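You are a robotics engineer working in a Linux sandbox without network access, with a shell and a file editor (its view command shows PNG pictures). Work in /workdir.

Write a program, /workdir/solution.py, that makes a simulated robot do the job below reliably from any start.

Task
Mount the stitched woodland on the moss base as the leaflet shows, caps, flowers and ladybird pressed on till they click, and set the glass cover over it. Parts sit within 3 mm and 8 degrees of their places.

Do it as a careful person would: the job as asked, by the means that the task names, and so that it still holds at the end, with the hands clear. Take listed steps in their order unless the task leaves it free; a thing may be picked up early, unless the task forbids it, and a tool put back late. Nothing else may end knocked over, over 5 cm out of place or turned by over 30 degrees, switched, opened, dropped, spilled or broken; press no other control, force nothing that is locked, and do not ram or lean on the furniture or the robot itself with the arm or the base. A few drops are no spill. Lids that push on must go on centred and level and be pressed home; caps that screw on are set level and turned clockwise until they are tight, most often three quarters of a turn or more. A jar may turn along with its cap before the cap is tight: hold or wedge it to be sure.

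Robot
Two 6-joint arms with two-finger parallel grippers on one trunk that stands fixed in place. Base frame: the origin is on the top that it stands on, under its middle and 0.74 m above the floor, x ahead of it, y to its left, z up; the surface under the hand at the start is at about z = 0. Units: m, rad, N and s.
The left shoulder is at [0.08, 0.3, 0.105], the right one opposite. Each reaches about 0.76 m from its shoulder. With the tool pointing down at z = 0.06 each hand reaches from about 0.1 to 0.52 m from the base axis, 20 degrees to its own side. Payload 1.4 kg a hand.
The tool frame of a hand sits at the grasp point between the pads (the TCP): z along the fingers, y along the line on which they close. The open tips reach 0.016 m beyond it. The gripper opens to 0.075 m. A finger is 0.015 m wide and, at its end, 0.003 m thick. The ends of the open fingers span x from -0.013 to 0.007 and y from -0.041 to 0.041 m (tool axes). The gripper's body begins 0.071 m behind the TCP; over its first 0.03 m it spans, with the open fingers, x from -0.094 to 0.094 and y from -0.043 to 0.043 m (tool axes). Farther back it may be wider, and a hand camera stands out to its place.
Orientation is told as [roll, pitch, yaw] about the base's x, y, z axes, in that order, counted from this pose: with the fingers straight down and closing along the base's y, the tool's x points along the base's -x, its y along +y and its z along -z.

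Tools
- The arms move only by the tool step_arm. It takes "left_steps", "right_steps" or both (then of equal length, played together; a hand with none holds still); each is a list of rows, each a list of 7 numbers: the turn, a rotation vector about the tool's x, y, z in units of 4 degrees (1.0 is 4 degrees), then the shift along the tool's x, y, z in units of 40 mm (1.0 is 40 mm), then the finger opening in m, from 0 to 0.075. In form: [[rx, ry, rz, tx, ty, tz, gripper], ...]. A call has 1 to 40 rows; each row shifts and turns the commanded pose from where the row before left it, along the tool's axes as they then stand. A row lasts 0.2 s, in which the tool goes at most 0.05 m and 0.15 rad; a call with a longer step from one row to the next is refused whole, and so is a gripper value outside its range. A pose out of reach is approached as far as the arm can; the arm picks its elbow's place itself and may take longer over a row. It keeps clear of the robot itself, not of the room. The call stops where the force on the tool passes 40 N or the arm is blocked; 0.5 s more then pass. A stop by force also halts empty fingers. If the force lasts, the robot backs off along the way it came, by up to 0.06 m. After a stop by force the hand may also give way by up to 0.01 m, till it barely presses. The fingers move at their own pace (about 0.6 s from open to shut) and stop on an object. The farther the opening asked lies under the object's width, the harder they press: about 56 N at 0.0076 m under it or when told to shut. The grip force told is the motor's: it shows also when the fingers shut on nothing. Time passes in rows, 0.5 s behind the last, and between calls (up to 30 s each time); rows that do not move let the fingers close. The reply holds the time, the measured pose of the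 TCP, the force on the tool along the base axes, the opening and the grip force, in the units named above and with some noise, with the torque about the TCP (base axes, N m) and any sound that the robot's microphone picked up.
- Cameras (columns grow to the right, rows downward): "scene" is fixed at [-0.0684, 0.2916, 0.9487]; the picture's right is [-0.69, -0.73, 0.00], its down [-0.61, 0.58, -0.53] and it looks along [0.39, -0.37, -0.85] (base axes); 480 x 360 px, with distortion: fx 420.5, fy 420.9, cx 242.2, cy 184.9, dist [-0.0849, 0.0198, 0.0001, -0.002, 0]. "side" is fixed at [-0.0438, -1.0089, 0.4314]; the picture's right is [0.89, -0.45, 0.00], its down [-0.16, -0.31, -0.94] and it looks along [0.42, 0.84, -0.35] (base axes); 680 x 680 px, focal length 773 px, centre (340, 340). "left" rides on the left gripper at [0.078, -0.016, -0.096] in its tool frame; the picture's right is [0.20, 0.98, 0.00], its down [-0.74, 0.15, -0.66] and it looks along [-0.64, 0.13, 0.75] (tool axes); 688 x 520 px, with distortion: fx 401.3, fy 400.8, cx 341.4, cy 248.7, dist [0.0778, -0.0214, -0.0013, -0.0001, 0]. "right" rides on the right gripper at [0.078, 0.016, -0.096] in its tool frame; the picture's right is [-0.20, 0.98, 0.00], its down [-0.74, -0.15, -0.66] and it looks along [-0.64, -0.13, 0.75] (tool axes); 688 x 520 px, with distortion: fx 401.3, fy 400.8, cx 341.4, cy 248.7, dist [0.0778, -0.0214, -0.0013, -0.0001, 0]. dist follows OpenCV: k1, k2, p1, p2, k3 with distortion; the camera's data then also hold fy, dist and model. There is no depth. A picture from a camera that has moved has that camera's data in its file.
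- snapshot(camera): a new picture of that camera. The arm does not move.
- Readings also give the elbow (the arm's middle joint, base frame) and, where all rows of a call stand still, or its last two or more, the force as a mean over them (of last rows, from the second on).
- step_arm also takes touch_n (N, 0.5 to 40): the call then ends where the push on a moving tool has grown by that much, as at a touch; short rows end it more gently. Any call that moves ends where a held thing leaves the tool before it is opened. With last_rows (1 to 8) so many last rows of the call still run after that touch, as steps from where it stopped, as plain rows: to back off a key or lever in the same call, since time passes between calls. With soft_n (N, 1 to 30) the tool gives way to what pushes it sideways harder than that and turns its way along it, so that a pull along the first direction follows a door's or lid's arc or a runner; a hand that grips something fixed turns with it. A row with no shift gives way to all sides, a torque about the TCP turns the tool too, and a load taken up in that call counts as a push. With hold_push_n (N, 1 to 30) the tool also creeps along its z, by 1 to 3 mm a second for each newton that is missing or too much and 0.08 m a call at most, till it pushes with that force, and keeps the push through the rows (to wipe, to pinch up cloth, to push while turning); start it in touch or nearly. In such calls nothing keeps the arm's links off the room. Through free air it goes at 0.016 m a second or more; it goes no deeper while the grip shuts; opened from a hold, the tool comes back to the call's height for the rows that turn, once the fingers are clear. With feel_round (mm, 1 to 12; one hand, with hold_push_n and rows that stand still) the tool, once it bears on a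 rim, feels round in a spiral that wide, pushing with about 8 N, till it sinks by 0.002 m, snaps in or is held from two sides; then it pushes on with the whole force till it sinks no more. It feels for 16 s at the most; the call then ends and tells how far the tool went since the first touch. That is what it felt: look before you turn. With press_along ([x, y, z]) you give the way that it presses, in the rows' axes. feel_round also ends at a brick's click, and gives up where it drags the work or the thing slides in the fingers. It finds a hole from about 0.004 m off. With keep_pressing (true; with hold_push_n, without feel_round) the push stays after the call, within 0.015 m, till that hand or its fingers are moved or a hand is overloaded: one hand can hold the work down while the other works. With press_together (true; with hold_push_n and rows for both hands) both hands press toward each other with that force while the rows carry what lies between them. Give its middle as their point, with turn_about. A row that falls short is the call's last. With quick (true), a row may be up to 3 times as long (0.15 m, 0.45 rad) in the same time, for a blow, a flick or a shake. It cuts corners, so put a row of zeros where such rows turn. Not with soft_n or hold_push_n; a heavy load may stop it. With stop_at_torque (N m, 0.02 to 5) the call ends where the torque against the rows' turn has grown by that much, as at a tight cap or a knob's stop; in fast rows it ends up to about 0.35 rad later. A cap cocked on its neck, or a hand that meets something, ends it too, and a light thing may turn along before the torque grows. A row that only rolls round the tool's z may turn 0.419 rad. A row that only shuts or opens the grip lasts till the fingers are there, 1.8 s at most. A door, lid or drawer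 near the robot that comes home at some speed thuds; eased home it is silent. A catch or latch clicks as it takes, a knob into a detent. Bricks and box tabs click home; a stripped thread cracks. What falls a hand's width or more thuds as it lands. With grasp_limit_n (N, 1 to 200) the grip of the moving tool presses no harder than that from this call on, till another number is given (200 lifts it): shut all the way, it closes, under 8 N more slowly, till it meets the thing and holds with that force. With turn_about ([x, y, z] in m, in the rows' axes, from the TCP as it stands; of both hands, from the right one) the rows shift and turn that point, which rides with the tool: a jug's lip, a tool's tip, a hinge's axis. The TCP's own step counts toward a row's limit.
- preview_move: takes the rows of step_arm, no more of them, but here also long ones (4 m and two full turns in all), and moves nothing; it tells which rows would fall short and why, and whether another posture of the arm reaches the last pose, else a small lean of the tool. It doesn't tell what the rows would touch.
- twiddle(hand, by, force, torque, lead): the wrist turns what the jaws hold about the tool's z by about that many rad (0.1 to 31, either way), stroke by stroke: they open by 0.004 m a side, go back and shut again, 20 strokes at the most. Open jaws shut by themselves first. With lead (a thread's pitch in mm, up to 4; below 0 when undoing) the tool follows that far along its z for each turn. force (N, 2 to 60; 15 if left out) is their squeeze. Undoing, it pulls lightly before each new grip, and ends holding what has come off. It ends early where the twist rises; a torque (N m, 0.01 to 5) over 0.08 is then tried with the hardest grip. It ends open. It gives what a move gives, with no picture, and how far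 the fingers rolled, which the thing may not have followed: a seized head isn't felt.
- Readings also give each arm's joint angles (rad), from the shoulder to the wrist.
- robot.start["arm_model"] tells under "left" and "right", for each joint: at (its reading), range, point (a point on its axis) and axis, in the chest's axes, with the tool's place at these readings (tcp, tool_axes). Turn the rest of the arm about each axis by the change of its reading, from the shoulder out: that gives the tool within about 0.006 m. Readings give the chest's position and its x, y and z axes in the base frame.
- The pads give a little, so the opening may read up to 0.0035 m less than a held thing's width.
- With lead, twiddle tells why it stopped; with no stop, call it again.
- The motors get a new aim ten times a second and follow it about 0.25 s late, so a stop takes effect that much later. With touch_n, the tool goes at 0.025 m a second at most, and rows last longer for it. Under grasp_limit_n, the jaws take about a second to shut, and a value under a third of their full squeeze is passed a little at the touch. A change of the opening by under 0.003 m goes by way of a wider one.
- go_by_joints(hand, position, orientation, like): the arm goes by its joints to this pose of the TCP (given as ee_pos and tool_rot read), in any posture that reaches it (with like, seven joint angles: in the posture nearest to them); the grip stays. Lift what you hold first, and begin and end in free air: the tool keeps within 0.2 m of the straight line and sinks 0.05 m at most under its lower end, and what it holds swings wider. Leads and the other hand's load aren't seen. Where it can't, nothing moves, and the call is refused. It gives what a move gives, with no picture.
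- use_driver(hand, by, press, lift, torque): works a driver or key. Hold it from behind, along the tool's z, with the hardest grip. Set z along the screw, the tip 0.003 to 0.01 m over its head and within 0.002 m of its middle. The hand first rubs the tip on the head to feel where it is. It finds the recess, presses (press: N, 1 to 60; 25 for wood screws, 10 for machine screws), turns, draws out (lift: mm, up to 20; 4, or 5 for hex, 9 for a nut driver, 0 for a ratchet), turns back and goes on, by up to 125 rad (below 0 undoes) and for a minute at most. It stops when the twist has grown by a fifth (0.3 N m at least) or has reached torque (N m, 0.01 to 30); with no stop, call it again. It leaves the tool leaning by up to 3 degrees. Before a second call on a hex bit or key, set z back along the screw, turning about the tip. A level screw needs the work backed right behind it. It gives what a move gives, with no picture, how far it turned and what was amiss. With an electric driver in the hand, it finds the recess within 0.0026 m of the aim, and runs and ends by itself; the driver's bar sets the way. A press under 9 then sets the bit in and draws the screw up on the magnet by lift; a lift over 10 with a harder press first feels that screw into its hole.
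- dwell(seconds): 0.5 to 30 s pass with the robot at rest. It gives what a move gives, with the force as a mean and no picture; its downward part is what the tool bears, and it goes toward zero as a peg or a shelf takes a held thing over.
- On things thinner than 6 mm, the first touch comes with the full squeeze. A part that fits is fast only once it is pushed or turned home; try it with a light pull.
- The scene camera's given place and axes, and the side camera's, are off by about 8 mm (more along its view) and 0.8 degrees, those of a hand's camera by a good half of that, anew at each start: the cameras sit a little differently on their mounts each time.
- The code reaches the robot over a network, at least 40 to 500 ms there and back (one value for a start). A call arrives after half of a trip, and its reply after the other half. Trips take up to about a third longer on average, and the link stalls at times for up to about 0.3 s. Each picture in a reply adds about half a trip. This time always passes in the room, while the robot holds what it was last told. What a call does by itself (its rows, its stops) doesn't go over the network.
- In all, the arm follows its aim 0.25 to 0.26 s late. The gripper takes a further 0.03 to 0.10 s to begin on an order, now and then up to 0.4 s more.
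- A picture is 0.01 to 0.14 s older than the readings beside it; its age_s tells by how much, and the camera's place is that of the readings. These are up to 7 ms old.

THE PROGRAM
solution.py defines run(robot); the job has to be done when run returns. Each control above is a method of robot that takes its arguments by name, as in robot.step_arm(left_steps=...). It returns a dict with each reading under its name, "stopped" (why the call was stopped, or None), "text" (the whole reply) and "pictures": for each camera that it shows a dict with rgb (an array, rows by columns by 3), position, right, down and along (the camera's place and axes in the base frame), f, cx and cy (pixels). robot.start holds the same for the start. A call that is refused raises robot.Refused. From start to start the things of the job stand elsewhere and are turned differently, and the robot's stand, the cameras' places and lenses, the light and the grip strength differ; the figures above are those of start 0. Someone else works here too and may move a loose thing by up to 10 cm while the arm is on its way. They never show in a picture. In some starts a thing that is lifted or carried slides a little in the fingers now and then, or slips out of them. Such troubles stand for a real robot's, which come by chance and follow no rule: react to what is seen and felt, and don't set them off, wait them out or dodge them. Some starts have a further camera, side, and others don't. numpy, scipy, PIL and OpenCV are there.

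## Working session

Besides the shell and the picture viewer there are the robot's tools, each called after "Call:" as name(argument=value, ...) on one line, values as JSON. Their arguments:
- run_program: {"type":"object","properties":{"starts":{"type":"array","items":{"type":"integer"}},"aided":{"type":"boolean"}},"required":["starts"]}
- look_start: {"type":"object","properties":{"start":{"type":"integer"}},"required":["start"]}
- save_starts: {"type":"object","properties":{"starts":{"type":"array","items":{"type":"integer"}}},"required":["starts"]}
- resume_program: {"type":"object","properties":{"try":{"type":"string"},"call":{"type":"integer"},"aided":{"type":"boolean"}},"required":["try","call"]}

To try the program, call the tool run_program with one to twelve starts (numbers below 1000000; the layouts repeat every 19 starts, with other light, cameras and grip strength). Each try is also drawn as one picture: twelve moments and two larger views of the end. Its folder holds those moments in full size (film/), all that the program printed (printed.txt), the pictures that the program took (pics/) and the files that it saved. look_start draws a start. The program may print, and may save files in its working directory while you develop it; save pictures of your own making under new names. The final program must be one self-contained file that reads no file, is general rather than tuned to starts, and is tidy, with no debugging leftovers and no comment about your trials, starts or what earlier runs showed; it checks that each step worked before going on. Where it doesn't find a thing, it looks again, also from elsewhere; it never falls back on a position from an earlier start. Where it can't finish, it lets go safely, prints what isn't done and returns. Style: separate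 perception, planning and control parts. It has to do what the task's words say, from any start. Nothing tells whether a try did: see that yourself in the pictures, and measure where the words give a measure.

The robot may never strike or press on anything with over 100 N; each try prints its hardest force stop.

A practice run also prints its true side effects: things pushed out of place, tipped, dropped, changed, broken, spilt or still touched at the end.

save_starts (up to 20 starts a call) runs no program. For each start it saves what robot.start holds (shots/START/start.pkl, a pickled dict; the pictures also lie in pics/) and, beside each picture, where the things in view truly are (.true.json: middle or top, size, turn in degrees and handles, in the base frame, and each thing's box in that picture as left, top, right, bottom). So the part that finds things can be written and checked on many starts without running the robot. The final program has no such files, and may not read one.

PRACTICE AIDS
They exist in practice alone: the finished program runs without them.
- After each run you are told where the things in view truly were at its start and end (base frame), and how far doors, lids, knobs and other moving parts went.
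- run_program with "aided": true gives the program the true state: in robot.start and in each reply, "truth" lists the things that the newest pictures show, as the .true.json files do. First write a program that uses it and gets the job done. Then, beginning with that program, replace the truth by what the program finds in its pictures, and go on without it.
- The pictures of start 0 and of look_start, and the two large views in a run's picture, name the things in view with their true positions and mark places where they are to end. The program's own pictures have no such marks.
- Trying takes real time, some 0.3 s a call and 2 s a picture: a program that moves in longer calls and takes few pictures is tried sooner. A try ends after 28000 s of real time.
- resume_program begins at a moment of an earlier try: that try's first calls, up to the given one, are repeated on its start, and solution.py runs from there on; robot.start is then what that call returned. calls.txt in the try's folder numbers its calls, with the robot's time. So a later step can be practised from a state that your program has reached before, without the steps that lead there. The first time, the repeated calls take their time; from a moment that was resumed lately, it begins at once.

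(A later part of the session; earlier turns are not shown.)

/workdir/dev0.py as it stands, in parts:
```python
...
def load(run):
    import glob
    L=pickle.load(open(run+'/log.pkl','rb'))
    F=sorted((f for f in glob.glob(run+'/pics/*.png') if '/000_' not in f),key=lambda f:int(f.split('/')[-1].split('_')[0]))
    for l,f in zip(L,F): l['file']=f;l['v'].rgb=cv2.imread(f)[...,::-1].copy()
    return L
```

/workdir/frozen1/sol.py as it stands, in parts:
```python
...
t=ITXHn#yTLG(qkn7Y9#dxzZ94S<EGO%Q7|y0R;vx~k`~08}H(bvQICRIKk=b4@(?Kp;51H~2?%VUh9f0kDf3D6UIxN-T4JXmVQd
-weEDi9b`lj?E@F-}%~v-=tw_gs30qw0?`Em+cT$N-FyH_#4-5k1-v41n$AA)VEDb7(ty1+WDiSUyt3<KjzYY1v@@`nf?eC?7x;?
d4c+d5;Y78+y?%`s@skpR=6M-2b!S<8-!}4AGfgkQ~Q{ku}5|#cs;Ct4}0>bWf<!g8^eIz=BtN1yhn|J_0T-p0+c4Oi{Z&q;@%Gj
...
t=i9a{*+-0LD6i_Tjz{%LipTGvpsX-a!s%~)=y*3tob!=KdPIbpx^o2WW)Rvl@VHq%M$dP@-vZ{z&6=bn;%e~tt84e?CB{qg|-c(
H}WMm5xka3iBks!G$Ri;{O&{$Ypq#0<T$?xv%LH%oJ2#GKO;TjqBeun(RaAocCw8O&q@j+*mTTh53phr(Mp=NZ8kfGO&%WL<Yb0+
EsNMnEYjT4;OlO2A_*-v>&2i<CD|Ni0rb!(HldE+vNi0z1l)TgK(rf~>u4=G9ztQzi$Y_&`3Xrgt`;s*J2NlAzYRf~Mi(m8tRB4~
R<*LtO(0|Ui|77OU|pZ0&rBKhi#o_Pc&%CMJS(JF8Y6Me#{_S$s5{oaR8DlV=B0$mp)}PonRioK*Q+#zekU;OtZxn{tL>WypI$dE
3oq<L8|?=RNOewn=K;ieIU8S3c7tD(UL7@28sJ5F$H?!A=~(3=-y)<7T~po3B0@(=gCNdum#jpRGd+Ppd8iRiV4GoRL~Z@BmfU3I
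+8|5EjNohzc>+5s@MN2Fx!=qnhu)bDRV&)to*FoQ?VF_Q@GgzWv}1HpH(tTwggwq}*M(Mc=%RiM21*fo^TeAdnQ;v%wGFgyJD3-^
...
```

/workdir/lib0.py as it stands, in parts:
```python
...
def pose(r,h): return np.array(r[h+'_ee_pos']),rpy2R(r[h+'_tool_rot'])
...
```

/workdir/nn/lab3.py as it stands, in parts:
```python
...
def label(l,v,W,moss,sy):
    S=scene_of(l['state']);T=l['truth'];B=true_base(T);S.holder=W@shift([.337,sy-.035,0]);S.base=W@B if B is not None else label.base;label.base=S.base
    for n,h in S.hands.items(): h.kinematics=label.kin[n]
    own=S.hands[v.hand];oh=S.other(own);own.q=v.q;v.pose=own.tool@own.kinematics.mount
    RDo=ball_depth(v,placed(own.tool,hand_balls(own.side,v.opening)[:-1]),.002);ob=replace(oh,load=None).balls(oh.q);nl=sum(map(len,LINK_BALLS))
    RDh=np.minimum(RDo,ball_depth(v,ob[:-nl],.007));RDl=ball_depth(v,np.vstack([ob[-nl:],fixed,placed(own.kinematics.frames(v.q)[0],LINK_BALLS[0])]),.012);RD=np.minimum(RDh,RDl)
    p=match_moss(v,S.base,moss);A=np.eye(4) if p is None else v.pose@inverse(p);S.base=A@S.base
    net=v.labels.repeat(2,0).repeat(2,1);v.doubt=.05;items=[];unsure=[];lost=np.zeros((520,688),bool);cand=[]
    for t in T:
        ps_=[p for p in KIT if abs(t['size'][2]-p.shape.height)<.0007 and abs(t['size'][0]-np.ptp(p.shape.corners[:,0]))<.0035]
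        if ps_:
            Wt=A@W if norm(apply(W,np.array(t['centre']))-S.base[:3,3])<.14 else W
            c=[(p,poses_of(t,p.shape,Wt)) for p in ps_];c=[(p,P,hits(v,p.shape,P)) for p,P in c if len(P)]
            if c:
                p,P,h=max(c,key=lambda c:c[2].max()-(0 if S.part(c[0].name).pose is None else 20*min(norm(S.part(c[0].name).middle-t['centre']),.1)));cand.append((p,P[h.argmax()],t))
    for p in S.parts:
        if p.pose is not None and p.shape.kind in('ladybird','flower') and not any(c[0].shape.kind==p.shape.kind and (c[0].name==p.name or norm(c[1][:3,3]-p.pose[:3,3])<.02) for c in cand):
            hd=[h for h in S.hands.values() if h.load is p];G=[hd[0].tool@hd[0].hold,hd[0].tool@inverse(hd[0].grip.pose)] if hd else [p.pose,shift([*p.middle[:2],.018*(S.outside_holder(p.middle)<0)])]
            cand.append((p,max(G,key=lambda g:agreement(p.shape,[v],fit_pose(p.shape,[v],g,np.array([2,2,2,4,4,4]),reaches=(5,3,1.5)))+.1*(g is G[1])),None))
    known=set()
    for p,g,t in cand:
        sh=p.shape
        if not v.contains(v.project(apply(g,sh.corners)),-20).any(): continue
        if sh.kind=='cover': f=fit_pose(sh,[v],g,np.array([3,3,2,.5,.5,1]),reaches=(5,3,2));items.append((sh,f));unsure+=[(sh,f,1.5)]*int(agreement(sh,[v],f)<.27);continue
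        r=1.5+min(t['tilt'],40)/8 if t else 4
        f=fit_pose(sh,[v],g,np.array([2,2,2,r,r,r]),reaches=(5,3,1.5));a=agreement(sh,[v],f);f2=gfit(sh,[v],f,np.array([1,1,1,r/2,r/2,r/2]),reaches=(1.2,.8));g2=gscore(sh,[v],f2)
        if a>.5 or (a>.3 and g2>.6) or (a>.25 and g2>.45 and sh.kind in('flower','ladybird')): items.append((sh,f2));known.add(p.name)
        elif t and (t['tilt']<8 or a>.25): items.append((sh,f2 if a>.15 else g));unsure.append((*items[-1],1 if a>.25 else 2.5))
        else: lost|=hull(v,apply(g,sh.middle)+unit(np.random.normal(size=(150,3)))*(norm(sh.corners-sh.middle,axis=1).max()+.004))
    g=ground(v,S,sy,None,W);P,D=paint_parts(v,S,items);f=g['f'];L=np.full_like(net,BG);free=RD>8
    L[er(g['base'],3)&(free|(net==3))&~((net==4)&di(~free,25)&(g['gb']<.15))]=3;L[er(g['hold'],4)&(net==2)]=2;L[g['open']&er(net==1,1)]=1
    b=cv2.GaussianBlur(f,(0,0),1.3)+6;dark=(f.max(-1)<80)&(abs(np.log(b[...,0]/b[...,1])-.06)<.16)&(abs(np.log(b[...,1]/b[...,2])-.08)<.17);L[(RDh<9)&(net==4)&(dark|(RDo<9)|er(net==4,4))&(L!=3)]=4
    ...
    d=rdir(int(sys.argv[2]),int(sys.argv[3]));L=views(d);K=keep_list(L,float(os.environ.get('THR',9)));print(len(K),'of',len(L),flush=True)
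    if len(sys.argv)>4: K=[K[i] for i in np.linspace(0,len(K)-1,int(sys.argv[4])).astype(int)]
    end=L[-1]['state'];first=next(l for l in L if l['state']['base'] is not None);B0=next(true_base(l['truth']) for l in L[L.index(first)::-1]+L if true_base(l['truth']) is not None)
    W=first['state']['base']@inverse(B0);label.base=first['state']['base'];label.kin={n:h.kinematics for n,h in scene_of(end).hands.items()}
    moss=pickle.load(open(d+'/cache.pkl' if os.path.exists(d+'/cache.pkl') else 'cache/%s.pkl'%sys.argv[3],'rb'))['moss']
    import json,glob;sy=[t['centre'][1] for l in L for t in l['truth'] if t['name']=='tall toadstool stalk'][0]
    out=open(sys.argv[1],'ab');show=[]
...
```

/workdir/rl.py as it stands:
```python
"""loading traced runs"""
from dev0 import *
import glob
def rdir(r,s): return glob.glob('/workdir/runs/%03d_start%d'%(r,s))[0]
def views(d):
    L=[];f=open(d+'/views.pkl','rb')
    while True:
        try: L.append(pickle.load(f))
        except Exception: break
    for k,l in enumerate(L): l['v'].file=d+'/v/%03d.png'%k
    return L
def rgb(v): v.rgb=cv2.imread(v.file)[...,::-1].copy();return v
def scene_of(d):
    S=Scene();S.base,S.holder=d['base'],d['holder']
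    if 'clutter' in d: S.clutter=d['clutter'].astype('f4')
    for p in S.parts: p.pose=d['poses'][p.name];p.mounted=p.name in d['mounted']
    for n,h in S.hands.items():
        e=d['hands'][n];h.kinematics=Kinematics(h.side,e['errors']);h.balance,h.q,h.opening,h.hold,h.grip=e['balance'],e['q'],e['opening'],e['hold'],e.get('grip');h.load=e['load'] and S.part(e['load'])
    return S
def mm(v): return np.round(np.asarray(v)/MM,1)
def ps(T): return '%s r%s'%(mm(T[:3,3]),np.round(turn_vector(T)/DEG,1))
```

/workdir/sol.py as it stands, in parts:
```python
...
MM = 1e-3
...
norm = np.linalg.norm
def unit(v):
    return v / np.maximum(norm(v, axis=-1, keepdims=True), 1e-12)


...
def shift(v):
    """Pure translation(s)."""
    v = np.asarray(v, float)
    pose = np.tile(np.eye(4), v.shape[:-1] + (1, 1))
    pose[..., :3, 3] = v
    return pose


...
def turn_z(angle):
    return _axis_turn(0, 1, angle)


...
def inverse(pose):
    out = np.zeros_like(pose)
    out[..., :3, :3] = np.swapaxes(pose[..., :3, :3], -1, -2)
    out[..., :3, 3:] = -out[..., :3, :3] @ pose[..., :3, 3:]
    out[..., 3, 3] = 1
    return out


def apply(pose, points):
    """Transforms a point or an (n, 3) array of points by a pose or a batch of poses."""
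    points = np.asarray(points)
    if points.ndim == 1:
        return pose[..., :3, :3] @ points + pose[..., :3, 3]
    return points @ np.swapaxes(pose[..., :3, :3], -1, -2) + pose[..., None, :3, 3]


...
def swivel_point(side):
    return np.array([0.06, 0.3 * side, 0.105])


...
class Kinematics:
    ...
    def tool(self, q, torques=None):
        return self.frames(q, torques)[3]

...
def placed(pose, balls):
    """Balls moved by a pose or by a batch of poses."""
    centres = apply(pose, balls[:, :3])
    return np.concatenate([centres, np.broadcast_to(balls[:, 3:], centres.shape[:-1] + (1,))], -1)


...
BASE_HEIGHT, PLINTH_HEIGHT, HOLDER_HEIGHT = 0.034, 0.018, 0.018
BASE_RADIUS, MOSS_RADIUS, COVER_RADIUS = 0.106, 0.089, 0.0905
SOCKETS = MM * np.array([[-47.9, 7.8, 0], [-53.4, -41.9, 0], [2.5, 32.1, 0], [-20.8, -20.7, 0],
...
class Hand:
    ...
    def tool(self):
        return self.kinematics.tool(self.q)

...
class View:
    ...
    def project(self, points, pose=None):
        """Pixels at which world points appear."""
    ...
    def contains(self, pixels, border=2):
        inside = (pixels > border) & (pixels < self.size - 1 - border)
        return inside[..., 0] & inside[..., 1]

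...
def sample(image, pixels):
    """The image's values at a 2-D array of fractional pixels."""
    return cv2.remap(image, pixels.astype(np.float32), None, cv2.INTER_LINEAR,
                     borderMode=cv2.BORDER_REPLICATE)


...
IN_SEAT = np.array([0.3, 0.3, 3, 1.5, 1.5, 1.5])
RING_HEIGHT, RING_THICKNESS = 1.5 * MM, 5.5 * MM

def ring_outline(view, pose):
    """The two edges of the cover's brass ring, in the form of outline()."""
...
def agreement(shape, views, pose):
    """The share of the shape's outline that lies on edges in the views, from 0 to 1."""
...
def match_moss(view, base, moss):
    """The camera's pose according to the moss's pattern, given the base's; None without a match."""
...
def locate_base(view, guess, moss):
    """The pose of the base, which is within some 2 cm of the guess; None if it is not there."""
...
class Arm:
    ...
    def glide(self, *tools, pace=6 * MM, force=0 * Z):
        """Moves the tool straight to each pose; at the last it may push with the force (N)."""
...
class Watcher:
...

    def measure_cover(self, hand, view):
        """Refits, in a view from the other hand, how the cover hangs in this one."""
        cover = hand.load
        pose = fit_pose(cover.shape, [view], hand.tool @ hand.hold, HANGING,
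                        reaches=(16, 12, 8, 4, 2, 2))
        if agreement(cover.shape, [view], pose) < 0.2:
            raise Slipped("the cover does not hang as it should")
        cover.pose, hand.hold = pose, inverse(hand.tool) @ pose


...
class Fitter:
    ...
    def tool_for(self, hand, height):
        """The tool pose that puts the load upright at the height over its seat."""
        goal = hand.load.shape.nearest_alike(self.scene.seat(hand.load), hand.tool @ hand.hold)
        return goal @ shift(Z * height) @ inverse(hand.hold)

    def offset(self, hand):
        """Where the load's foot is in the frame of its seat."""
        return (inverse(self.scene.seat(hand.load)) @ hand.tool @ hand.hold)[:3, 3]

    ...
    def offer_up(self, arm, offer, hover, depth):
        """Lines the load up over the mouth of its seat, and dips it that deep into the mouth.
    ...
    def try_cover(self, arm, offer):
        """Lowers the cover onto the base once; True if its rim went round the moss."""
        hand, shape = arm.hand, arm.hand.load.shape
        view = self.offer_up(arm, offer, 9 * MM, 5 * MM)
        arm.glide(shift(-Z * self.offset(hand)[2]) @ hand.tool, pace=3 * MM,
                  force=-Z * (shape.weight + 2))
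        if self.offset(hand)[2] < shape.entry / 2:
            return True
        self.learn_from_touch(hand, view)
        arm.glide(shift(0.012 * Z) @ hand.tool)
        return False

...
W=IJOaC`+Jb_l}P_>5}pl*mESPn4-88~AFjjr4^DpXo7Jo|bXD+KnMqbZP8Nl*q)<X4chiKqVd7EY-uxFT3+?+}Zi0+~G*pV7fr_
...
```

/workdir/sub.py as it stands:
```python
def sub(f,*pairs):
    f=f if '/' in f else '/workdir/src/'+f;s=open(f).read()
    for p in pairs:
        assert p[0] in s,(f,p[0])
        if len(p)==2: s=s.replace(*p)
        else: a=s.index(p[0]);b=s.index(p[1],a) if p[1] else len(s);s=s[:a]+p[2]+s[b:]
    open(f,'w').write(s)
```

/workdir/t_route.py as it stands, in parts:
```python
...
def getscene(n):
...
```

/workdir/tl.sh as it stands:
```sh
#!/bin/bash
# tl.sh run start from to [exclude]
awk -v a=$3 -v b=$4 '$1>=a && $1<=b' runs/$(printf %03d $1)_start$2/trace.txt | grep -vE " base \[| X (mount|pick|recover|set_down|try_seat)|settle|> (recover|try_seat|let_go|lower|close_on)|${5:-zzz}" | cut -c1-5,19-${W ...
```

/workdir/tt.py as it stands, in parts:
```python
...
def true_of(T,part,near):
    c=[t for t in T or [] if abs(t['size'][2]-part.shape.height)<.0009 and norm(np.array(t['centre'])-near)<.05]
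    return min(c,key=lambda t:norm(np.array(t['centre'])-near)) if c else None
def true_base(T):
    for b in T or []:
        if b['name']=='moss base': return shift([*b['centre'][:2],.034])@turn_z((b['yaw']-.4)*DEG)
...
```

```bash
cd /workdir && for s in 0 2 9 10 11 13 18 6; do echo "== $s"; grep -h "try_cover\|PUSHED\|FINAL\|seated\|NOMATCH" runs/017_start$s/trace.txt | grep -v "> \|X " | cut -c1-5,19-130 | sed 's/  */ /g;s/\[ /[/g' | tr '\n' ';'; echo; grep -h measure_cover runs/017_start$s/trace.txt | cut -c19- | sed 's/  */ /g;s/\[ /[/g;s/measure_cover//;s/hold.*off/off/' | tr '\n' ';'; echo; done; W=170 ./tl.sh 17 8 100 120 "relax|look"|tail -12;  W=170 ./tl.sh 17 1 0 10 "relax"|tail -6
```

```text
== 0
 117 try_cover True T [-3. 3. 3.5] tilt 2; 120 seated True cover 0.56 [0. -0. -0.] r[0. 0. 0.] T [-2. 1. 0.5] tilt 0; 121 seated True cover 0.56 [-0. -0. -0.] r[0. 0. 0.] T [-2. 1. 0.5] tilt 0; 121 FINAL T [-2. 1. 0.5] tilt 0;
  0.79 off [4.9 -2.8 139.4] T [2. -2. 141.5] tilt 1;  0.82 off [1.4 -1.1 132.4] T [-1. -0. 134.5] tilt 1;  0.81 off [1. -1.8 77.2] T [0. -1. 78.5] tilt 1;  0.56 off [1.3 -2.2 27.2] T [1. -2. 27.5] tilt 1;
== 2
 115 try_cover True T [-3. 2. 1.5] tilt 1; 118 seated True cover 0.52 [-0. -0. -0.] r[0. 0. 0.] T [-2. 1. 0.5] tilt 0; 119 seated False cover 0.52 [3.9 -4. 1. ] r[-0.4 0.1 0. ] T [-2. 1. 0.5] tilt 0; 119 FINAL T [-2. 1. 0.5] tilt 0;
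  0.76 off [4. 0.7 142.1] T [1. 2. 143.5] tilt 1;  0.85 off [1.6 -1.6 131.5] T [1. -1. 132.5] tilt 0;  0.85 off [3.1 -3.3 75.2] T [2. -3. 75.5] tilt 1;  0.64 off [3.2 -3.1 25.8] T [2. -3. 25.5] tilt 1;  0.52 off [0.6 -0.4 21.7] T [0. -1. 21.5] tilt 1;
== 9
 107 try_cover True T [-4.5 4.5 4.5] tilt 3; 110 seated True cover 0.60 [-0. -0. 0.] r[0. 0. 0.] T [-2.1 0.8 0.5] tilt 0; 111 seated True cover 0.60 [0. 0. -0.] r[0. 0. 0.] T [-2.1 0.8 0.5] tilt 0; 111 FINAL T [-2.1 0.8 0.5] tilt 0;
  0.87 off [3.5 -1.1 140.3] T [2.1 -0.8 141.5] tilt 1;  0.88 off [4. -1. 130.1] T [1.1 -0.9 131.5] tilt 1;  0.84 off [4.3 -3.2 76.6] T [1.2 -1.9 77.5] tilt 1;  0.60 off [1. -0.9 27.8] T [0.1 -1. 28.5] tilt 1;
== 10
 111 try_cover False T [-1.1 -2. 23.5] tilt 3; 125 try_cover True T [-0.9 2. 5.5] tilt 3; 128 seated True cover 0.52 [0. -0. 0.] r[0. 0. 0.] T [0.9 -2. 0.5] tilt 0; 129 seated True cover 0.52 [-0.4 1.3 0.1] r[-0. -0. 0.] T [0.9 -2. 0.5] tilt 0; 129 FINAL T [0.9 -2. 0.5] tilt 0;
  0.78 off [3.6 -1.2 138.7] T [1.9 -2.1 140.5] tilt 1;  0.79 off [1.6 -2.6 131.3] T [-1.2 -4. 133.5] tilt 1;  0.86 off [-0.6 -3.6 77.7] T [-2.2 -3.9 79.5] tilt 1;  0.66 off [3.9 -2.8 24.7] T [1.8 -4.1 27.5] tilt 1;  0.62 off [1.2 -1.2 21.1] T [-1.1 -2. 24.5] tilt 1;  0.59 off [0.9 0.7 21.9] T [-1. -1. 25.5] tilt 1;  0.52 off [2.2 -4.6 22.4] T [-1.1 -2. 23.5] tilt 3;  0.54 off [0.4 -3.3 21.1] T [-2. -0.9 22.5] tilt 2;  0.58 off [2.3 -0.7 20.6] T [0. 0. 22.5] tilt 2;  0.52 off [1.5 -0.8 19.8] T [-2. -0.9 23.5] tilt 1;
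== 11
 110 try_cover True T [5.1 -4.4 5.5] tilt 3; 113 seated True cover 0.77 [-0. 0. 0.] r[0. 0. 0.] T [1.7 -1.5 0.5] tilt 0; 114 seated False cover 0.77 [0.4 -5.1 -0.7] r[0.3 0. 0. ] T [1.7 -1.5 0.5] tilt 0; 114 FINAL T [1.7 -1.5 0.5] tilt 0;
  0.89 off [-2.1 1.3 137.5] T [-1.2 -0.7 138.5] tilt 1;  0.87 off [-4. 1. 132.3] T [-3.4 -1.2 133.5] tilt 1;  0.89 off [-0.7 -1.9 77.8] T [-0.8 -2.9 78.5] tilt 0;  0.77 off [-1.7 -1.9 27.3] T [-1.7 -2.7 27.5] tilt 0;
== 13
 116 try_cover True T [2. 4. 2.5] tilt 2; 119 seated True cover 0.76 [0. 0. 0.] r[0. 0. 0.] T [1. 2. 0.5] tilt 0; 120 seated True cover 0.76 [-0. -0. 0.] r[0. 0. 0.] T [1. 2. 0.5] tilt 0; 120 FINAL T [1. 2. 0.5] tilt 0;
  0.79 off [1.5 -5.1 140.1] T [3. -4. 141.5] tilt 1;  0.78 off [1.1 -3.2 132.5] T [2. -3. 133.5] tilt 1;  0.85 off [-0.4 -4.6 76.2] T [1. -4. 77.5] tilt 1;  0.77 off [-2.7 -5.6 26.4] T [-1. -4. 27.5] tilt 1;  0.81 off [-1.5 -2.8 23.7] T [0. -2. 24.5] tilt 1;  0.74 off [0.4 -2.2 22.5] T [1. -2. 23.5] tilt 1;  0.76 off [-1.1 -1.6 21.1] T [0. -1. 22.5] tilt 0;
== 18
 116 try_cover True T [2.8 5.7 4.5] tilt 3; 119 seated True cover 0.75 [-0. -0. -0.] r[0. 0. 0.] T [0.3 2. 0.5] tilt 0; 120 seated True cover 0.75 [-0. -0. -0.] r[0. 0. 0.] T [0.3 2. 0.5] tilt 0; 120 FINAL T [0.3 2. 0.5] tilt 0;
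  0.91 off [1.6 -4. 138.2] T [1.7 -2.2 139.5] tilt 1;  0.91 off [2.8 -1.2 132.2] T [4. -0.5 133.5] tilt 0;  0.91 off [0.3 -2.4 78.4] T [0.9 -1.1 79.5] tilt 1;  0.81 off [0.3 -3.4 28.2] T [1.7 -2.2 28.5] tilt 1;  0.75 off [1.8 -0.6 23.5] T [2.2 1.7 23.5] tilt 1;
== 6
 35 try_cover True T [-2. 2. 2.5] tilt 2; 37 PUSHED T [-2. 5. 3.5] tilt 2; 39 PUSHED T [-1. -2. 7.5] tilt 1; 41 PUSHED T [-5. 1. 2.5] tilt 2; 43 PUSHED T [2. 1. 5.5] tilt 1; 45 PUSHED T [-1. 2. 4.5] tilt 1; 49 seated True cover 0.66 [0. -0. 0.] r[0. 0. 0.] T [-1. 2. 0.5] tilt 0; 50 seated True cover 0.66 [-0. -0. -0.] r[0. 0. 0.] T [-1. 2. 0.5] tilt 0; 50 FINAL T [-1. 2. 0.5] tilt 0;
  0.75 off [3.6 -2.2 141.9] T [3. -4. 143.5] tilt 0;  0.74 off [0.6 -1.2 132. ] T [-1. -1. 133.5] tilt 1;  0.79 off [-1.1 -2.2 77.4] T [-2. -3. 79.5] tilt 0;  0.67 off [0.3 -2.8 28.3] T [-1. -3. 29.5] tilt 0;  0.66 off [0.3 -0.3 25. ] T [0. -1. 25.5] tilt 0;
 104 = [('inner acorn', '[151.6 388.6 -2.3] r[-0.2 -0. 16. ]'), ('outer acorn', '[574.4 266.5 0.4] r[0.1 -0.1 -8.5]'), ('snail', '[385.2 451.8 0.8]
 104 missing []
 104 plan cover cost 2.0 right 27/164/-50 pick 
 104 > pick ('right', 'cover', '[274.5 -423.2 2.2] r[-0.4 -0.2 -0.3]')
 105 travel right [-1.09 -0.51 2.05 1.47 0.42 0.14] miss [0.8 0. 0.5]
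 106 confirm cover 0.78 [-0.1 0.9 0.5] r[-0.1 -0.2 2. ]
 108 travel right [-0.78 -0.76 2.2 0.96 0.36 -0.33] miss [0.9 1.2 -0. ]
 109 glide miss [-1. -0. 0.8] F[-1. -2.3 2.7] w44.6 
 109 move_in dz 0.0
 110 = F[-3.6 -0.9 5.3] w27.4
 111 !! step_arm stopped in row 11 (right hand): the held thing left the tool; the commanded pose is now the measured one right joints allow a turn about t
 111 FINAL T tilt 0
 7 travel right [-0.26 -0.51 2.61 1.22 1.07 1.19] miss [-2.7 3.1 10.1]
 8 look right #0
 8 confirm cover 0.02 [0. 0. 0.] r[0. 0. 0.]
 8 FINAL 
 9 travel left [0.8 -0.3 1.35 1.3 0. 0. ] miss [0. 2.4 0.6]
 10 travel right [-0.8 -0.3 1.35 1.3 -0. -0. ] miss [0.4 1.8 -0.6]
```

```bash
cd /workdir && head -12 runs/017_start1/trace.txt | cut -c1-150; FULL=1 SEG=1 N=500 python3 vw.py 17 1 0; python3 - <<'E'
from rl import *
import re
for s in range(19):
    d=rdir(16 if s in (1,3,4,5,6,7,12,14,16,17) else 17,s);C=pickle.load(open('cache/%d.pkl'%s,'rb'));L=views(d);S=scene_of(C)
    from tt import true_base,true_of
    L=[l for l in L if 'survey' in l['tag']];B=next(true_base(l['truth']) for l in L[::-1] if true_base(l['truth']) is not None);W=B@inverse(S.base);T=[t for l in L for t in l['truth']];out=[]
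    for p in S.parts:
        if p.pose is None: out.append(p.name+' NONE');continue
        m=apply(W,p.middle);t=true_of(T,p,m)
        if t is None: out.append('%s ?%s'%(p.name,'' if p.pose[2,2]>.9 else ' tilt %.0f'%(np.arccos(p.pose[2,2])/DEG)))
        elif norm(m-t['centre'])>.009 or abs(np.arccos(p.pose[2,2])/DEG-t['tilt'])>12: out.append('%s %s tilt %.0f/%d'%(p.name,mm(m-t['centre']).round(),np.arccos(p.pose[2,2])/DEG,t['tilt']))
    print(s,len(L),out)
E
```

```text
   3    7.4     1  travel left [ 0.8  -0.3   1.35  1.3   0.    0.  ] miss [0.3 2.8 0.8]
   6   14.6     1  travel right [-0.8  -0.3   1.35  1.3  -0.   -0.  ] miss [-0.8 -1.3 -0.3]
   6   14.6     1  missing []
   6   14.6     1  plan cover cost 1.8 left 27/164/-50 pick 
   6   14.6     1  > pick ('left', 'cover', '[198.7 -54.6  -6.7] r[-0.6  1.8  7.7]')
   7   21.8     1   travel right [-0.26 -0.51  2.61  1.22  1.07  1.19] miss [-2.7  3.1 10.1]
   8   21.8     1   look right #0
   8   21.8     2   confirm cover 0.02 [0. 0. 0.] r[0. 0. 0.]
   8   21.8     2   X pick Lost the cover is not where it was
   8   21.8     2  FINAL 
   9   24.6     2  travel left [ 0.8  -0.3   1.35  1.3   0.    0.  ] miss [0.  2.4 0.6]
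  10   31.4     2  travel right [-0.8  -0.3   1.35  1.3  -0.   -0.  ] miss [ 0.4  1.8 -0.6]
0 41 ['blue flower ?', 'ladybird ?']
1 42 ['blue flower ?', 'ladybird ?', 'cover [ 6.  3. -7.] tilt 2/0']
2 40 ['blue flower ?', 'ladybird ?']
3 42 ['blue flower ?', 'ladybird ?']
4 42 ['white flower [-1. -2. -2.] tilt 0/15', 'blue flower ?', 'ladybird ?']
5 42 ['ladybird ?', 'cover [ 7. -3. -6.] tilt 2/0']
6 40 ['blue flower ?', 'ladybird ?']
7 42 ['blue flower ?', 'ladybird ?']
8 46 ['blue flower ?', 'ladybird ?']
9 38 ['blue flower ?', 'ladybird ?']
10 36 ['blue flower ?', 'ladybird ?']
11 36 ['blue flower ?', 'ladybird ?']
12 43 ['short stalk [ 3. -7.  6.] tilt 0/0', 'medium stalk [ 2. -8.  6.] tilt 0/0', 'white flower [ 0. -9.  6.] tilt 0/0', 'blue flower ?', 'ladybird ?', 'cover [10.  4. -8.] tilt 2/0']
13 38 ['blue flower ?', 'ladybird ?']
14 40 ['white flower [-6. -0. -2.] tilt 0/27', 'blue flower ?', 'ladybird ?', 'cover [10. -3. -5.] tilt 1/0']
15 40 ['blue flower ?', 'ladybird ?']
16 36 ['blue flower ?', 'ladybird ?']
17 40 ['ladybird ?']
18 38 ['ladybird ?']
```

View /workdir/v/a.png

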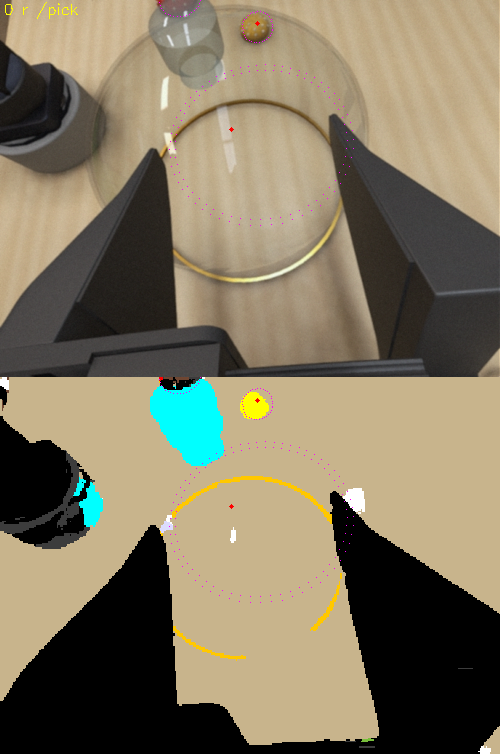

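```bash
cd /workdir && sed -n 1,60p nn/label.py | cut -c1-330; cat > tmp/cvv.py <<'E'
import sys;sys.path.insert(0,'/workdir')
from rl import *
from tt import true_base
T=[]
for s,k in ((2,-3),(11,-8),(13,-14)):
    d=rdir(17,s);L=views(d);cache=pickle.load(open(d+'/cache.pkl','rb'))
    l=L[k];v=rgb(l['v']);S=scene_of(l['state']);h=S.hands[v.hand];v.balance=h.balance;v.pose=h.kinematics.tool(v.q)@h.kinematics.mount
    b=locate_base(v,S.base,cache['moss']);B=true_base(l['truth']);t=[t for t in l['truth'] if 'cover' in t['name']][0]
    c=b@inverse(B)@shift(np.array(t['centre'])-Z*.091);px=v.project(c[:3,3]);z=norm(v.eye-c[:3,3])*5.5;M=np.array([[z,0,250-z*px[0]],[0,z,250-z*px[1]]])
    a=cv2.warpAffine(np.ascontiguousarray(v.rgb[...,::-1]),M,(500,500),flags=cv2.INTER_CUBIC)
    for p in ring_outline(v,c)[1]: cv2.circle(a,tuple(np.rint(p*z+M[:,2]).astype(int)),1,(255,255,0),-1)
    T.append(a)
cv2.imwrite('v/a.png',np.hstack(T))
E
python3 tmp/cvv.py
```

```text
import sys;sys.path.insert(0,'/workdir/nn')
from edge import *
BG,DARK,IGN=24,25,255
def hull(v,P,k=1):
    m=np.zeros((520,688),np.uint8);loc=(P-v.eye)@v.pose[:3,:3];z=loc[:,2]
    if (z<.02).any():
        a,b=loc[z>=.02],loc[z<.02]
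        if not len(a): return m>0
        t=(a[:,None,2:]-.02)/(a[:,None,2:]-b[None,:,2:]);loc=np.vstack([a,(a[:,None]+(b[None]-a[:,None])*t).reshape(-1,3)])
    h=cv2.convexHull((loc[:,:2]/loc[:,2:]).astype(np.float32))[:,0];h=np.concatenate([np.linspace(a,b,8) for a,b in zip(h,np.roll(h,-1,0))])
    px=v.project(np.c_[h,np.ones(len(h))],np.eye(4));cv2.fillPoly(m,[np.rint(px).astype(np.int32)],1);return m>0
def er(m,k): return cv2.erode(m.astype(np.uint8),cv2.getStructuringElement(2,(2*k+1,)*2))>0
def di(m,k): return cv2.dilate(m.astype(np.uint8),cv2.getStructuringElement(2,(2*k+1,)*2))>0
def box(x,y,z): return np.array(list(itertools.product(x,y,z)),float)
def cyl(c,r,z): return np.array([[c[0]+r*np.cos(a),c[1]+r*np.sin(a),h] for a in np.arange(32)*np.pi/16 for h in z])
def inside(px):
    h=cv2.convexHull(px.astype(np.float32))[:,0];lo=np.maximum(np.floor(h.min(0)),0).astype(int);hi=np.minimum(np.ceil(h.max(0))+1,[688,520]).astype(int)
    if (hi<=lo).any(): return np.zeros((0,2),int)
    g=np.stack(np.meshgrid(np.arange(lo[0],hi[0]),np.arange(lo[1],hi[1])),-1).reshape(-1,2);n=(np.roll(h,-1,0)-h)[:,::-1]*[1,-1]
    return g[(g@n.T<=(n*h).sum(1)).all(1)]
def ball_depth(v,balls,grow=.006):
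    D=np.full((520,688),9,np.float32);d=norm(balls[:,:3]-v.eye,axis=1);z=(balls[:,:3]-v.eye)@v.pose[:3,2];px=v.project(balls[:,:3])
    for k in np.argsort(-(d-balls[:,3])):
        if z[k]>.35*d[k]: cv2.circle(D,tuple(np.rint(px[k]).astype(int)),int(400*(balls[k,3]+grow)*d[k]/z[k]**2),float(d[k]-balls[k,3]),-1)
    return D
def paint_parts(v,S,items):
    L=np.zeros((520,688),np.uint8);D=np.full((520,688),9,np.float32)
    for sh,pose in sorted(items,key=lambda i:-norm(apply(i[1],i[0].middle)-v.eye)+0*(i[0].kind=='cover')):
        if not v.contains(v.project(apply(pose,sh.corners)),-30).any(): continue
        d=view_shift(v,sh,pose);eh=apply(inverse(pose),v.eye)[2];l=np.zeros_like(L);dd=np.full_like(D,9)
        if sh.kind=='cover':
            P=apply(pose,turn_z(np.arange(1500)*np.pi/750)[:,:3,0]*COVER_RADIUS+Z*RING_HEIGHT);px=v.project(P)+d;z=norm(P-v.eye,axis=1);big=np.zeros((1560,2064),np.uint8)
            for p,zz in zip(px[v.contains(px,-5)],z[v.contains(px,-5)]): cv2.circle(big,tuple(np.rint((3*p+1)*16).astype(int)),int(48*420*RING_THICKNESS/2/zz),int(min(zz*250,255)),-1,shift=4)
            m=big[1::3,1::3];l[m>0]=6;dd[m>0]=m[m>0]/250
        for m,c in sorted(sh.pieces,key=lambda p:-max(p[1][:,2].min()-eh,eh-p[1][:,2].max())):
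            P=apply(pose,c)
            if m==7 and pose[2,2]>.9 and c[:,2].min()==0:
                g=S.ground_distance(pose[:3,3])
                if g<-.0105: continue
                P=apply(pose,np.maximum(c,[-1,-1,-g if g<-.004 else 0]))
            px=v.project(P)+d
            if m==0 or not v.contains(px,-400).all(): continue
            g=inside(px)
            if not len(g): continue
            z=norm(P-v.eye,axis=1);A=np.linalg.lstsq(np.c_[px,np.ones(len(px))],z,rcond=None)[0]
            l[g[:,1],g[:,0]]=m;dd[g[:,1],g[:,0]]=np.clip(g@A[:2]+A[2],z.min(),z.max())
        yx=np.argwhere(l>0)
        if not len(yx): continue
        r=v.rays(yx[:,::-1]);back=np.arange(.004+(.6*np.ptp(sh.corners[:,0]) if sh.kind!='cover' else .004),.1,.008);Q=v.eye+r[:,None]*(dd[l>0][:,None]-back)[...,None]
        hid=((S.ground_distance(Q)<-.0005)&(Q[...,2]>0)).any(1);l[tuple(yx[hid].T)]=IGN
        k=(l>0)&(dd<D);L[k]=l[k];D[k]=dd[k]
    return L,D
_B={}
def ground(v,S,sy,prior,W=np.eye(4)):
    key=tuple(v.focal)+tuple(v.centre)
    if key not in _B: _B.clear();_B[key]=v.bearings(np.stack(np.meshgrid(np.arange(688.),np.arange(520.)),-1)).reshape(520,688,3).astype(np.float32)
    pose=inverse(W)@v.pose;r=_B[key]@pose[:3,:3].T;p=pose[:3,3]+r*(-pose[2,3]/np.minimum(r[...,2:],-1e-3));x,y=p[...,0],p[...,1]-sy
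    f=cv2.GaussianBlur(v.rgb,(0,0),.8).astype(np.float32)+4;rg,gb=np.log(f[...,0]/f[...,1]),np.log(f[...,1]/f[...,2])
    c=S.base[:3,3];base=hull(v,cyl(c,.106,[0,.014]))|hull(v,cyl(c,.089,[0,.034]));hold=hull(v,apply(S.holder,box([-.113,.113],[-.135,.135],[0,.018])))&~base
    wood=(abs(rg-.2)<.11)&(abs(gb-.3)<.15)&(f[...,0]>55);open_=(x>-.07)&(x<.72)&(y<.17)&(y>-.8)&~di(base|hold,4)
```

View /workdir/v/a.png

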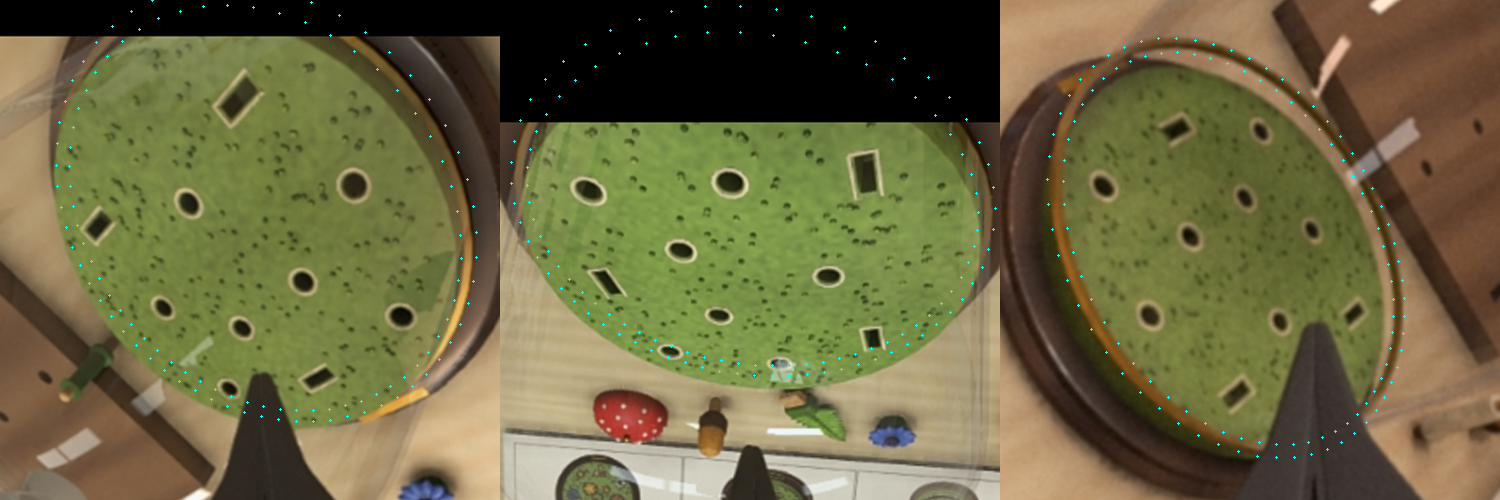

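```bash
cd /workdir && df -h . | tail -1; ls -la nn/*.u8; cat > tmp/e.py <<'E'
import sys;sys.path.insert(0,'/workdir')
from sub import sub
sub('30_kit.py',("0.106, 0.089, 0.0905","0.106, 0.089, 0.090"))
sub('50_parts.py',("RING_HEIGHT, RING_THICKNESS = 1.5 * MM, 5.5 * MM","RING_HEIGHT, RING_THICKNESS = 2 * MM, 5.5 * MM"))
sub('80_skills.py',("        view = self.offer_up(arm, offer, 9 * MM, 5 * MM)\n        arm.glide(shift(-Z * self.offset(hand)[2]) @ hand.tool, pace=3 * MM,\n                  force=-Z * (shape.weight + 2))",
"        view = self.offer_up(arm, offer, 6 * MM, 4 * MM)\n        arm.glide(self.tool_for(hand, 7 * MM), self.tool_for(hand, 0), pace=3 * MM,\n                  force=-Z * shape.weight)"))
sub('/workdir/nn/lab3.py',("        if sh.kind=='cover': f=fit_pose","""        if sh.kind=='cover' and t['tilt']==0 and abs(t['centre'][2]-.109)<.0005:
            ring=apply(g,turn_z(np.arange(240)*np.pi/120)[:,:3,0]*COVER_RADIUS+Z*RING_HEIGHT);ring=ring[(unit(ring-g[:3,3])*unit(v.eye-ring)).sum(1)>0];F=cv2.GaussianBlur(v.rgb[...,0].astype('f4')-v.rgb[...,2],(0,0),1.5)
            ds=[np.array([a,b,0])*.5*MM for a in range(-3,4) for b in range(-3,4)];ring=ring[v.contains(v.project(ring),4)]
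            dd=max(ds,key=lambda d:sample(F,v.project(ring+d)[None]).mean()-norm(d)/MM*.7) if len(ring)>8 else 0*Z
            items.append((sh,shift(dd)@g));unsure+=[(sh,g,3)]*int(matched is None);continue
        if sh.kind=='cover': f=fit_pose"""),("p=match_moss(v,S.base,moss);","matched=p=match_moss(v,S.base,moss);"),("np.array([3,3,2,.5,.5,1])","np.array([3,3,2,.5+t['tilt'],.5+t['tilt'],1])"),("agreement(sh,[v],f)<.27","agreement(sh,[v],f)<.33"),
("    if len(sys.argv)>4: K=","    K=[k for k in K if ('survey' not in L[k]['tag'] or k%5==0) and all(t['tilt']<3 for t in L[k]['truth'] if t['name']=='moss base')]\n    if len(sys.argv)>4 and len(K)>int(sys.argv[4]): K="),
("sy=[t['centre'][1] for l in L for t in l['truth'] if t['name']=='tall toadstool stalk'][0]","ts=[t for l in L for t in l['truth'] if t['name']=='tall toadstool stalk'][0];sy=ts['centre'][1]"),
("S.holder=W@shift([.337,sy-.035,0])","S.holder=label.holder"),
("label.base=first['state']['base'];","label.base=first['state']['base'];label.holder=end['holder'];"))
E
python3 tmp/e.py && python3 build.py && mkdir -p frozen3 && cp sol.py frozen3/ && cat > nn/chain3.sh <<'E'
cd /workdir
export SOLDIR=/workdir/frozen3 OMP_NUM_THREADS=1 OPENBLAS_NUM_THREADS=1
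for s in 13 0 2 9 10 11 18 6; do THR=2.5 timeout 1500 python3 nn/lab3.py nn/real5.u8 17 $s; cp v/lab.png v/lab17_$s.png; done
for s in 16 5 1 3 4 6 7 12 14 17; do THR=10 timeout 1500 python3 nn/lab3.py nn/real5.u8 16 $s 90; cp v/lab.png v/lab16_$s.png; done
echo labelled
E
nohup nice bash nn/chain3.sh > nn/chain3.log 2>&1 &
sed -i 's/NAME/NAME/' t_route.py; python3 - <<'E'
import pickle,numpy as np
d=pickle.load(open('/workdir/cache/1.pkl','rb'));print(d['poses']['cover'][:3,3])
E
rm cache/1.pkl.x 2>/dev/null; grep -n "def map_clutter" -A48 src/52_surroundings.py; sed -n 1,46p src/52_surroundings.py
```

```text
/dev/vda        252G   11G   71G  14% /
-rw-r--r-- 1 agent agent 957365760 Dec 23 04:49 nn/real1.u8
-rw-r--r-- 1 agent agent 779916800 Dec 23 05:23 nn/real2.u8
-rw-r--r-- 1 agent agent 815692800 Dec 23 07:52 nn/real3.u8
-rw-r--r-- 1 agent agent 732692480 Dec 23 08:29 nn/real4.u8
[ 0.19872365 -0.05459335 -0.00671201]
63:def map_clutter(views):
64-    """Heights up to which each cell of the table may be taken by things that are not of the kit.
65-
66-    A point is free if the cameras have seen the table or the kit through it.
67-    """
68-    cells = table_cells()
69-    heights = np.zeros(CLUTTER_CELLS[:2])
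70-    x, y = cells[..., 0], cells[..., 1]
71-    taken = (x > 0.04) & ((x > 0.115) | (abs(y) > 0.42))
72-    levels = np.r_[0.01:0.06:0.01, 0.06:0.31:0.02]
73-    for level, above in zip(levels, levels[1:]):
74-        points = cells[taken] + Z * level
75-        through, blocked = np.zeros((2, len(points)))
76-        for view in views:
77-            seen = view.material_at(view.project(points))
78-            downward = view.eye[2] - level > 0.25 * norm(points - view.eye, axis=1)
79-            through += (seen != OTHER) & (seen != ROBOT) & downward
80-            blocked += seen == OTHER
81-        taken[taken] = through < 1 + (blocked > 3)
82-        heights[taken] = above
83-    return np.where(x > FARTHEST, 0.45, np.minimum(heights, leaflet_slope(heights > 0)))
84-
85-
86-def leaflet_slope(taken):
87-    """Limits to the heights of cells: what covers much of the table is a leaflet, and leans back."""
88-    large = cv2.morphologyEx(taken.astype(np.uint8), cv2.MORPH_OPEN, np.ones((13, 1))) > 0
89-    large &= np.arange(len(taken))[:, None] * CLUTTER_PITCH + CLUTTER_CORNER[0] > 0.42
90-    return np.where(large, 0.01 + 1.5 * CLUTTER_PITCH * np.cumsum(large, 0), np.inf)
91-
92-
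93-MOSS_PITCH = 0.5 * MM
94-
95-
96-def moss_picture(view, pose, base, half, materials=(OTHER, TABLE, HOLDER, BASE)):
97-    """The pattern of the moss as seen from straight above, and where nothing hides it."""
98-    grid = square_grid(half, MOSS_PITCH)
99-    pixels = view.project(apply(base, grid), pose)
100-    grey = np.log(sample(view.rgb[..., 1], pixels).astype(np.float32) + 16)
101-    shown = np.isin(view.material_at(pixels), materials) & (norm(grid, axis=-1) < half)
102-    shown = cv2.erode(shown.astype(np.float32), np.ones((5, 5)))
103-    mean = cv2.blur(grey * shown, (15, 15)) / np.maximum(cv2.blur(shown, (15, 15)), 1e-3)
104-    return (grey - mean) * shown, shown
105-
106-
107-def learn_moss(calibration):
108-    """A picture of the empty moss in the base's frame, from the steepest views of it."""
109-    base, pictures = calibration.base, []
110-    for view, seen, pixels in sorted(calibration.sockets,
111-                                     key=lambda s: -unit(s[0].eye - base[:3, 3])[2])[:12]:
# =============================================================================================
# Perception: the base, the holder and what else stands about
# =============================================================================================

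FARTHEST = 0.72                      # the arms stay within this distance ahead


def is_within_reach(points):
    return ((points[:, 0] > 0) & (points[:, 0] < FARTHEST)
            & (norm(abs(points) - 0.3 * Y, axis=1) < 0.8))


def material_votes(views, points, material):
    """For each point, in how many views it lies on the material, and in how many on other ground."""
    hits, misses = np.zeros((2,) + points.shape[:-1], np.float32)
    for view in views:
        seen = view.material_at(view.project(points))
        hits += seen == material
        misses += (seen < ROBOT) & (seen != material)
    return hits, misses


def guess_place(views, material, height, radius):
    """The rough middle of the large thing that is of the material; None if it does not show."""
    pitch = 8 * MM
    grid = square_grid(0.9, pitch)[:, 100:200] + Z * height
    hits, misses = material_votes(views, grid, material)
    disc = (norm(square_grid(radius, pitch), axis=-1) <= radius).astype(np.float32)
    score = cv2.filter2D((hits - misses) / (hits + misses + 0.5), -1, disc / disc.sum())
    return grid.reshape(-1, 3)[score.argmax()] if score.max() > 0.25 else None


def find_holder(views):
    """The pose of the board in which the tall parts stand; None if there is none."""
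    near = guess_place(views, HOLDER, HOLDER_HEIGHT, 0.13)
    if near is None:
        return None
    grid = square_grid(0.22, 2 * MM) + near
    inside = np.ones(grid.shape[:2], bool)
    for points in (grid, grid * [1, 1, 0]):
        hits, misses = material_votes(views, points, HOLDER)
        inside &= hits > 4 * misses
    inside = cv2.morphologyEx(inside.astype(np.uint8), cv2.MORPH_OPEN, np.ones((5, 5)))
    _, labels, stats, _ = cv2.connectedComponentsWithStats(inside)
    if len(stats) < 2:
        return None
```

```bash
cd /workdir && cat > t_map.py <<'E'
from t_route import *
T=[]
for n in map(int,sys.argv[1:]):
    S=getscene(n);H=(S.clutter<0).sum(2);a=cv2.applyColorMap(np.clip(H*10,0,255).astype(np.uint8),cv2.COLORMAP_JET);a[H==0]=235;k=5;a=a.repeat(k,0).repeat(k,1).copy()
    px=lambda p:tuple(np.rint(((p-CLUTTER_CORNER)[1::-1]/CLUTTER_PITCH+.5)*k).astype(int))
    cv2.circle(a,px(S.base[:3,3]),int(10.6*k),(0,150,0),1);cv2.polylines(a,[np.array([px(apply(S.holder,np.r_[HOLDER_SIZE/2*s,0])) for s in([1,1],[1,-1],[-1,-1],[-1,1])])],True,(0,70,140))
    for p in S.parts:
        for b in placed(p.pose,p.shape.balls): cv2.circle(a,px(b[:3]),int(b[3]*100*k+.5),(0,0,0),1)
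    for s in(1,-1): cv2.circle(a,px(swivel_point(s)),5*k,(90,90,90),-1)
    y=px(S.holder[:3,3])[0];a=a[18*k:95*k,max(y-45*k,0):y+30*k][::-1,::-1].copy();cv2.putText(a,str(n),(5,370),0,.8,0,2)
    import glob;im=cv2.imread(glob.glob('shots/%d/pics/*scene.png'%n)[0]);T.append(np.vstack([a,cv2.resize(im,(a.shape[1],a.shape[1]*3//4),interpolation=cv2.INTER_AREA)]))
cv2.imwrite('v/a.png',np.hstack(T))
E
python3 t_map.py 11 12 13 15
```

```text
(no output)
```

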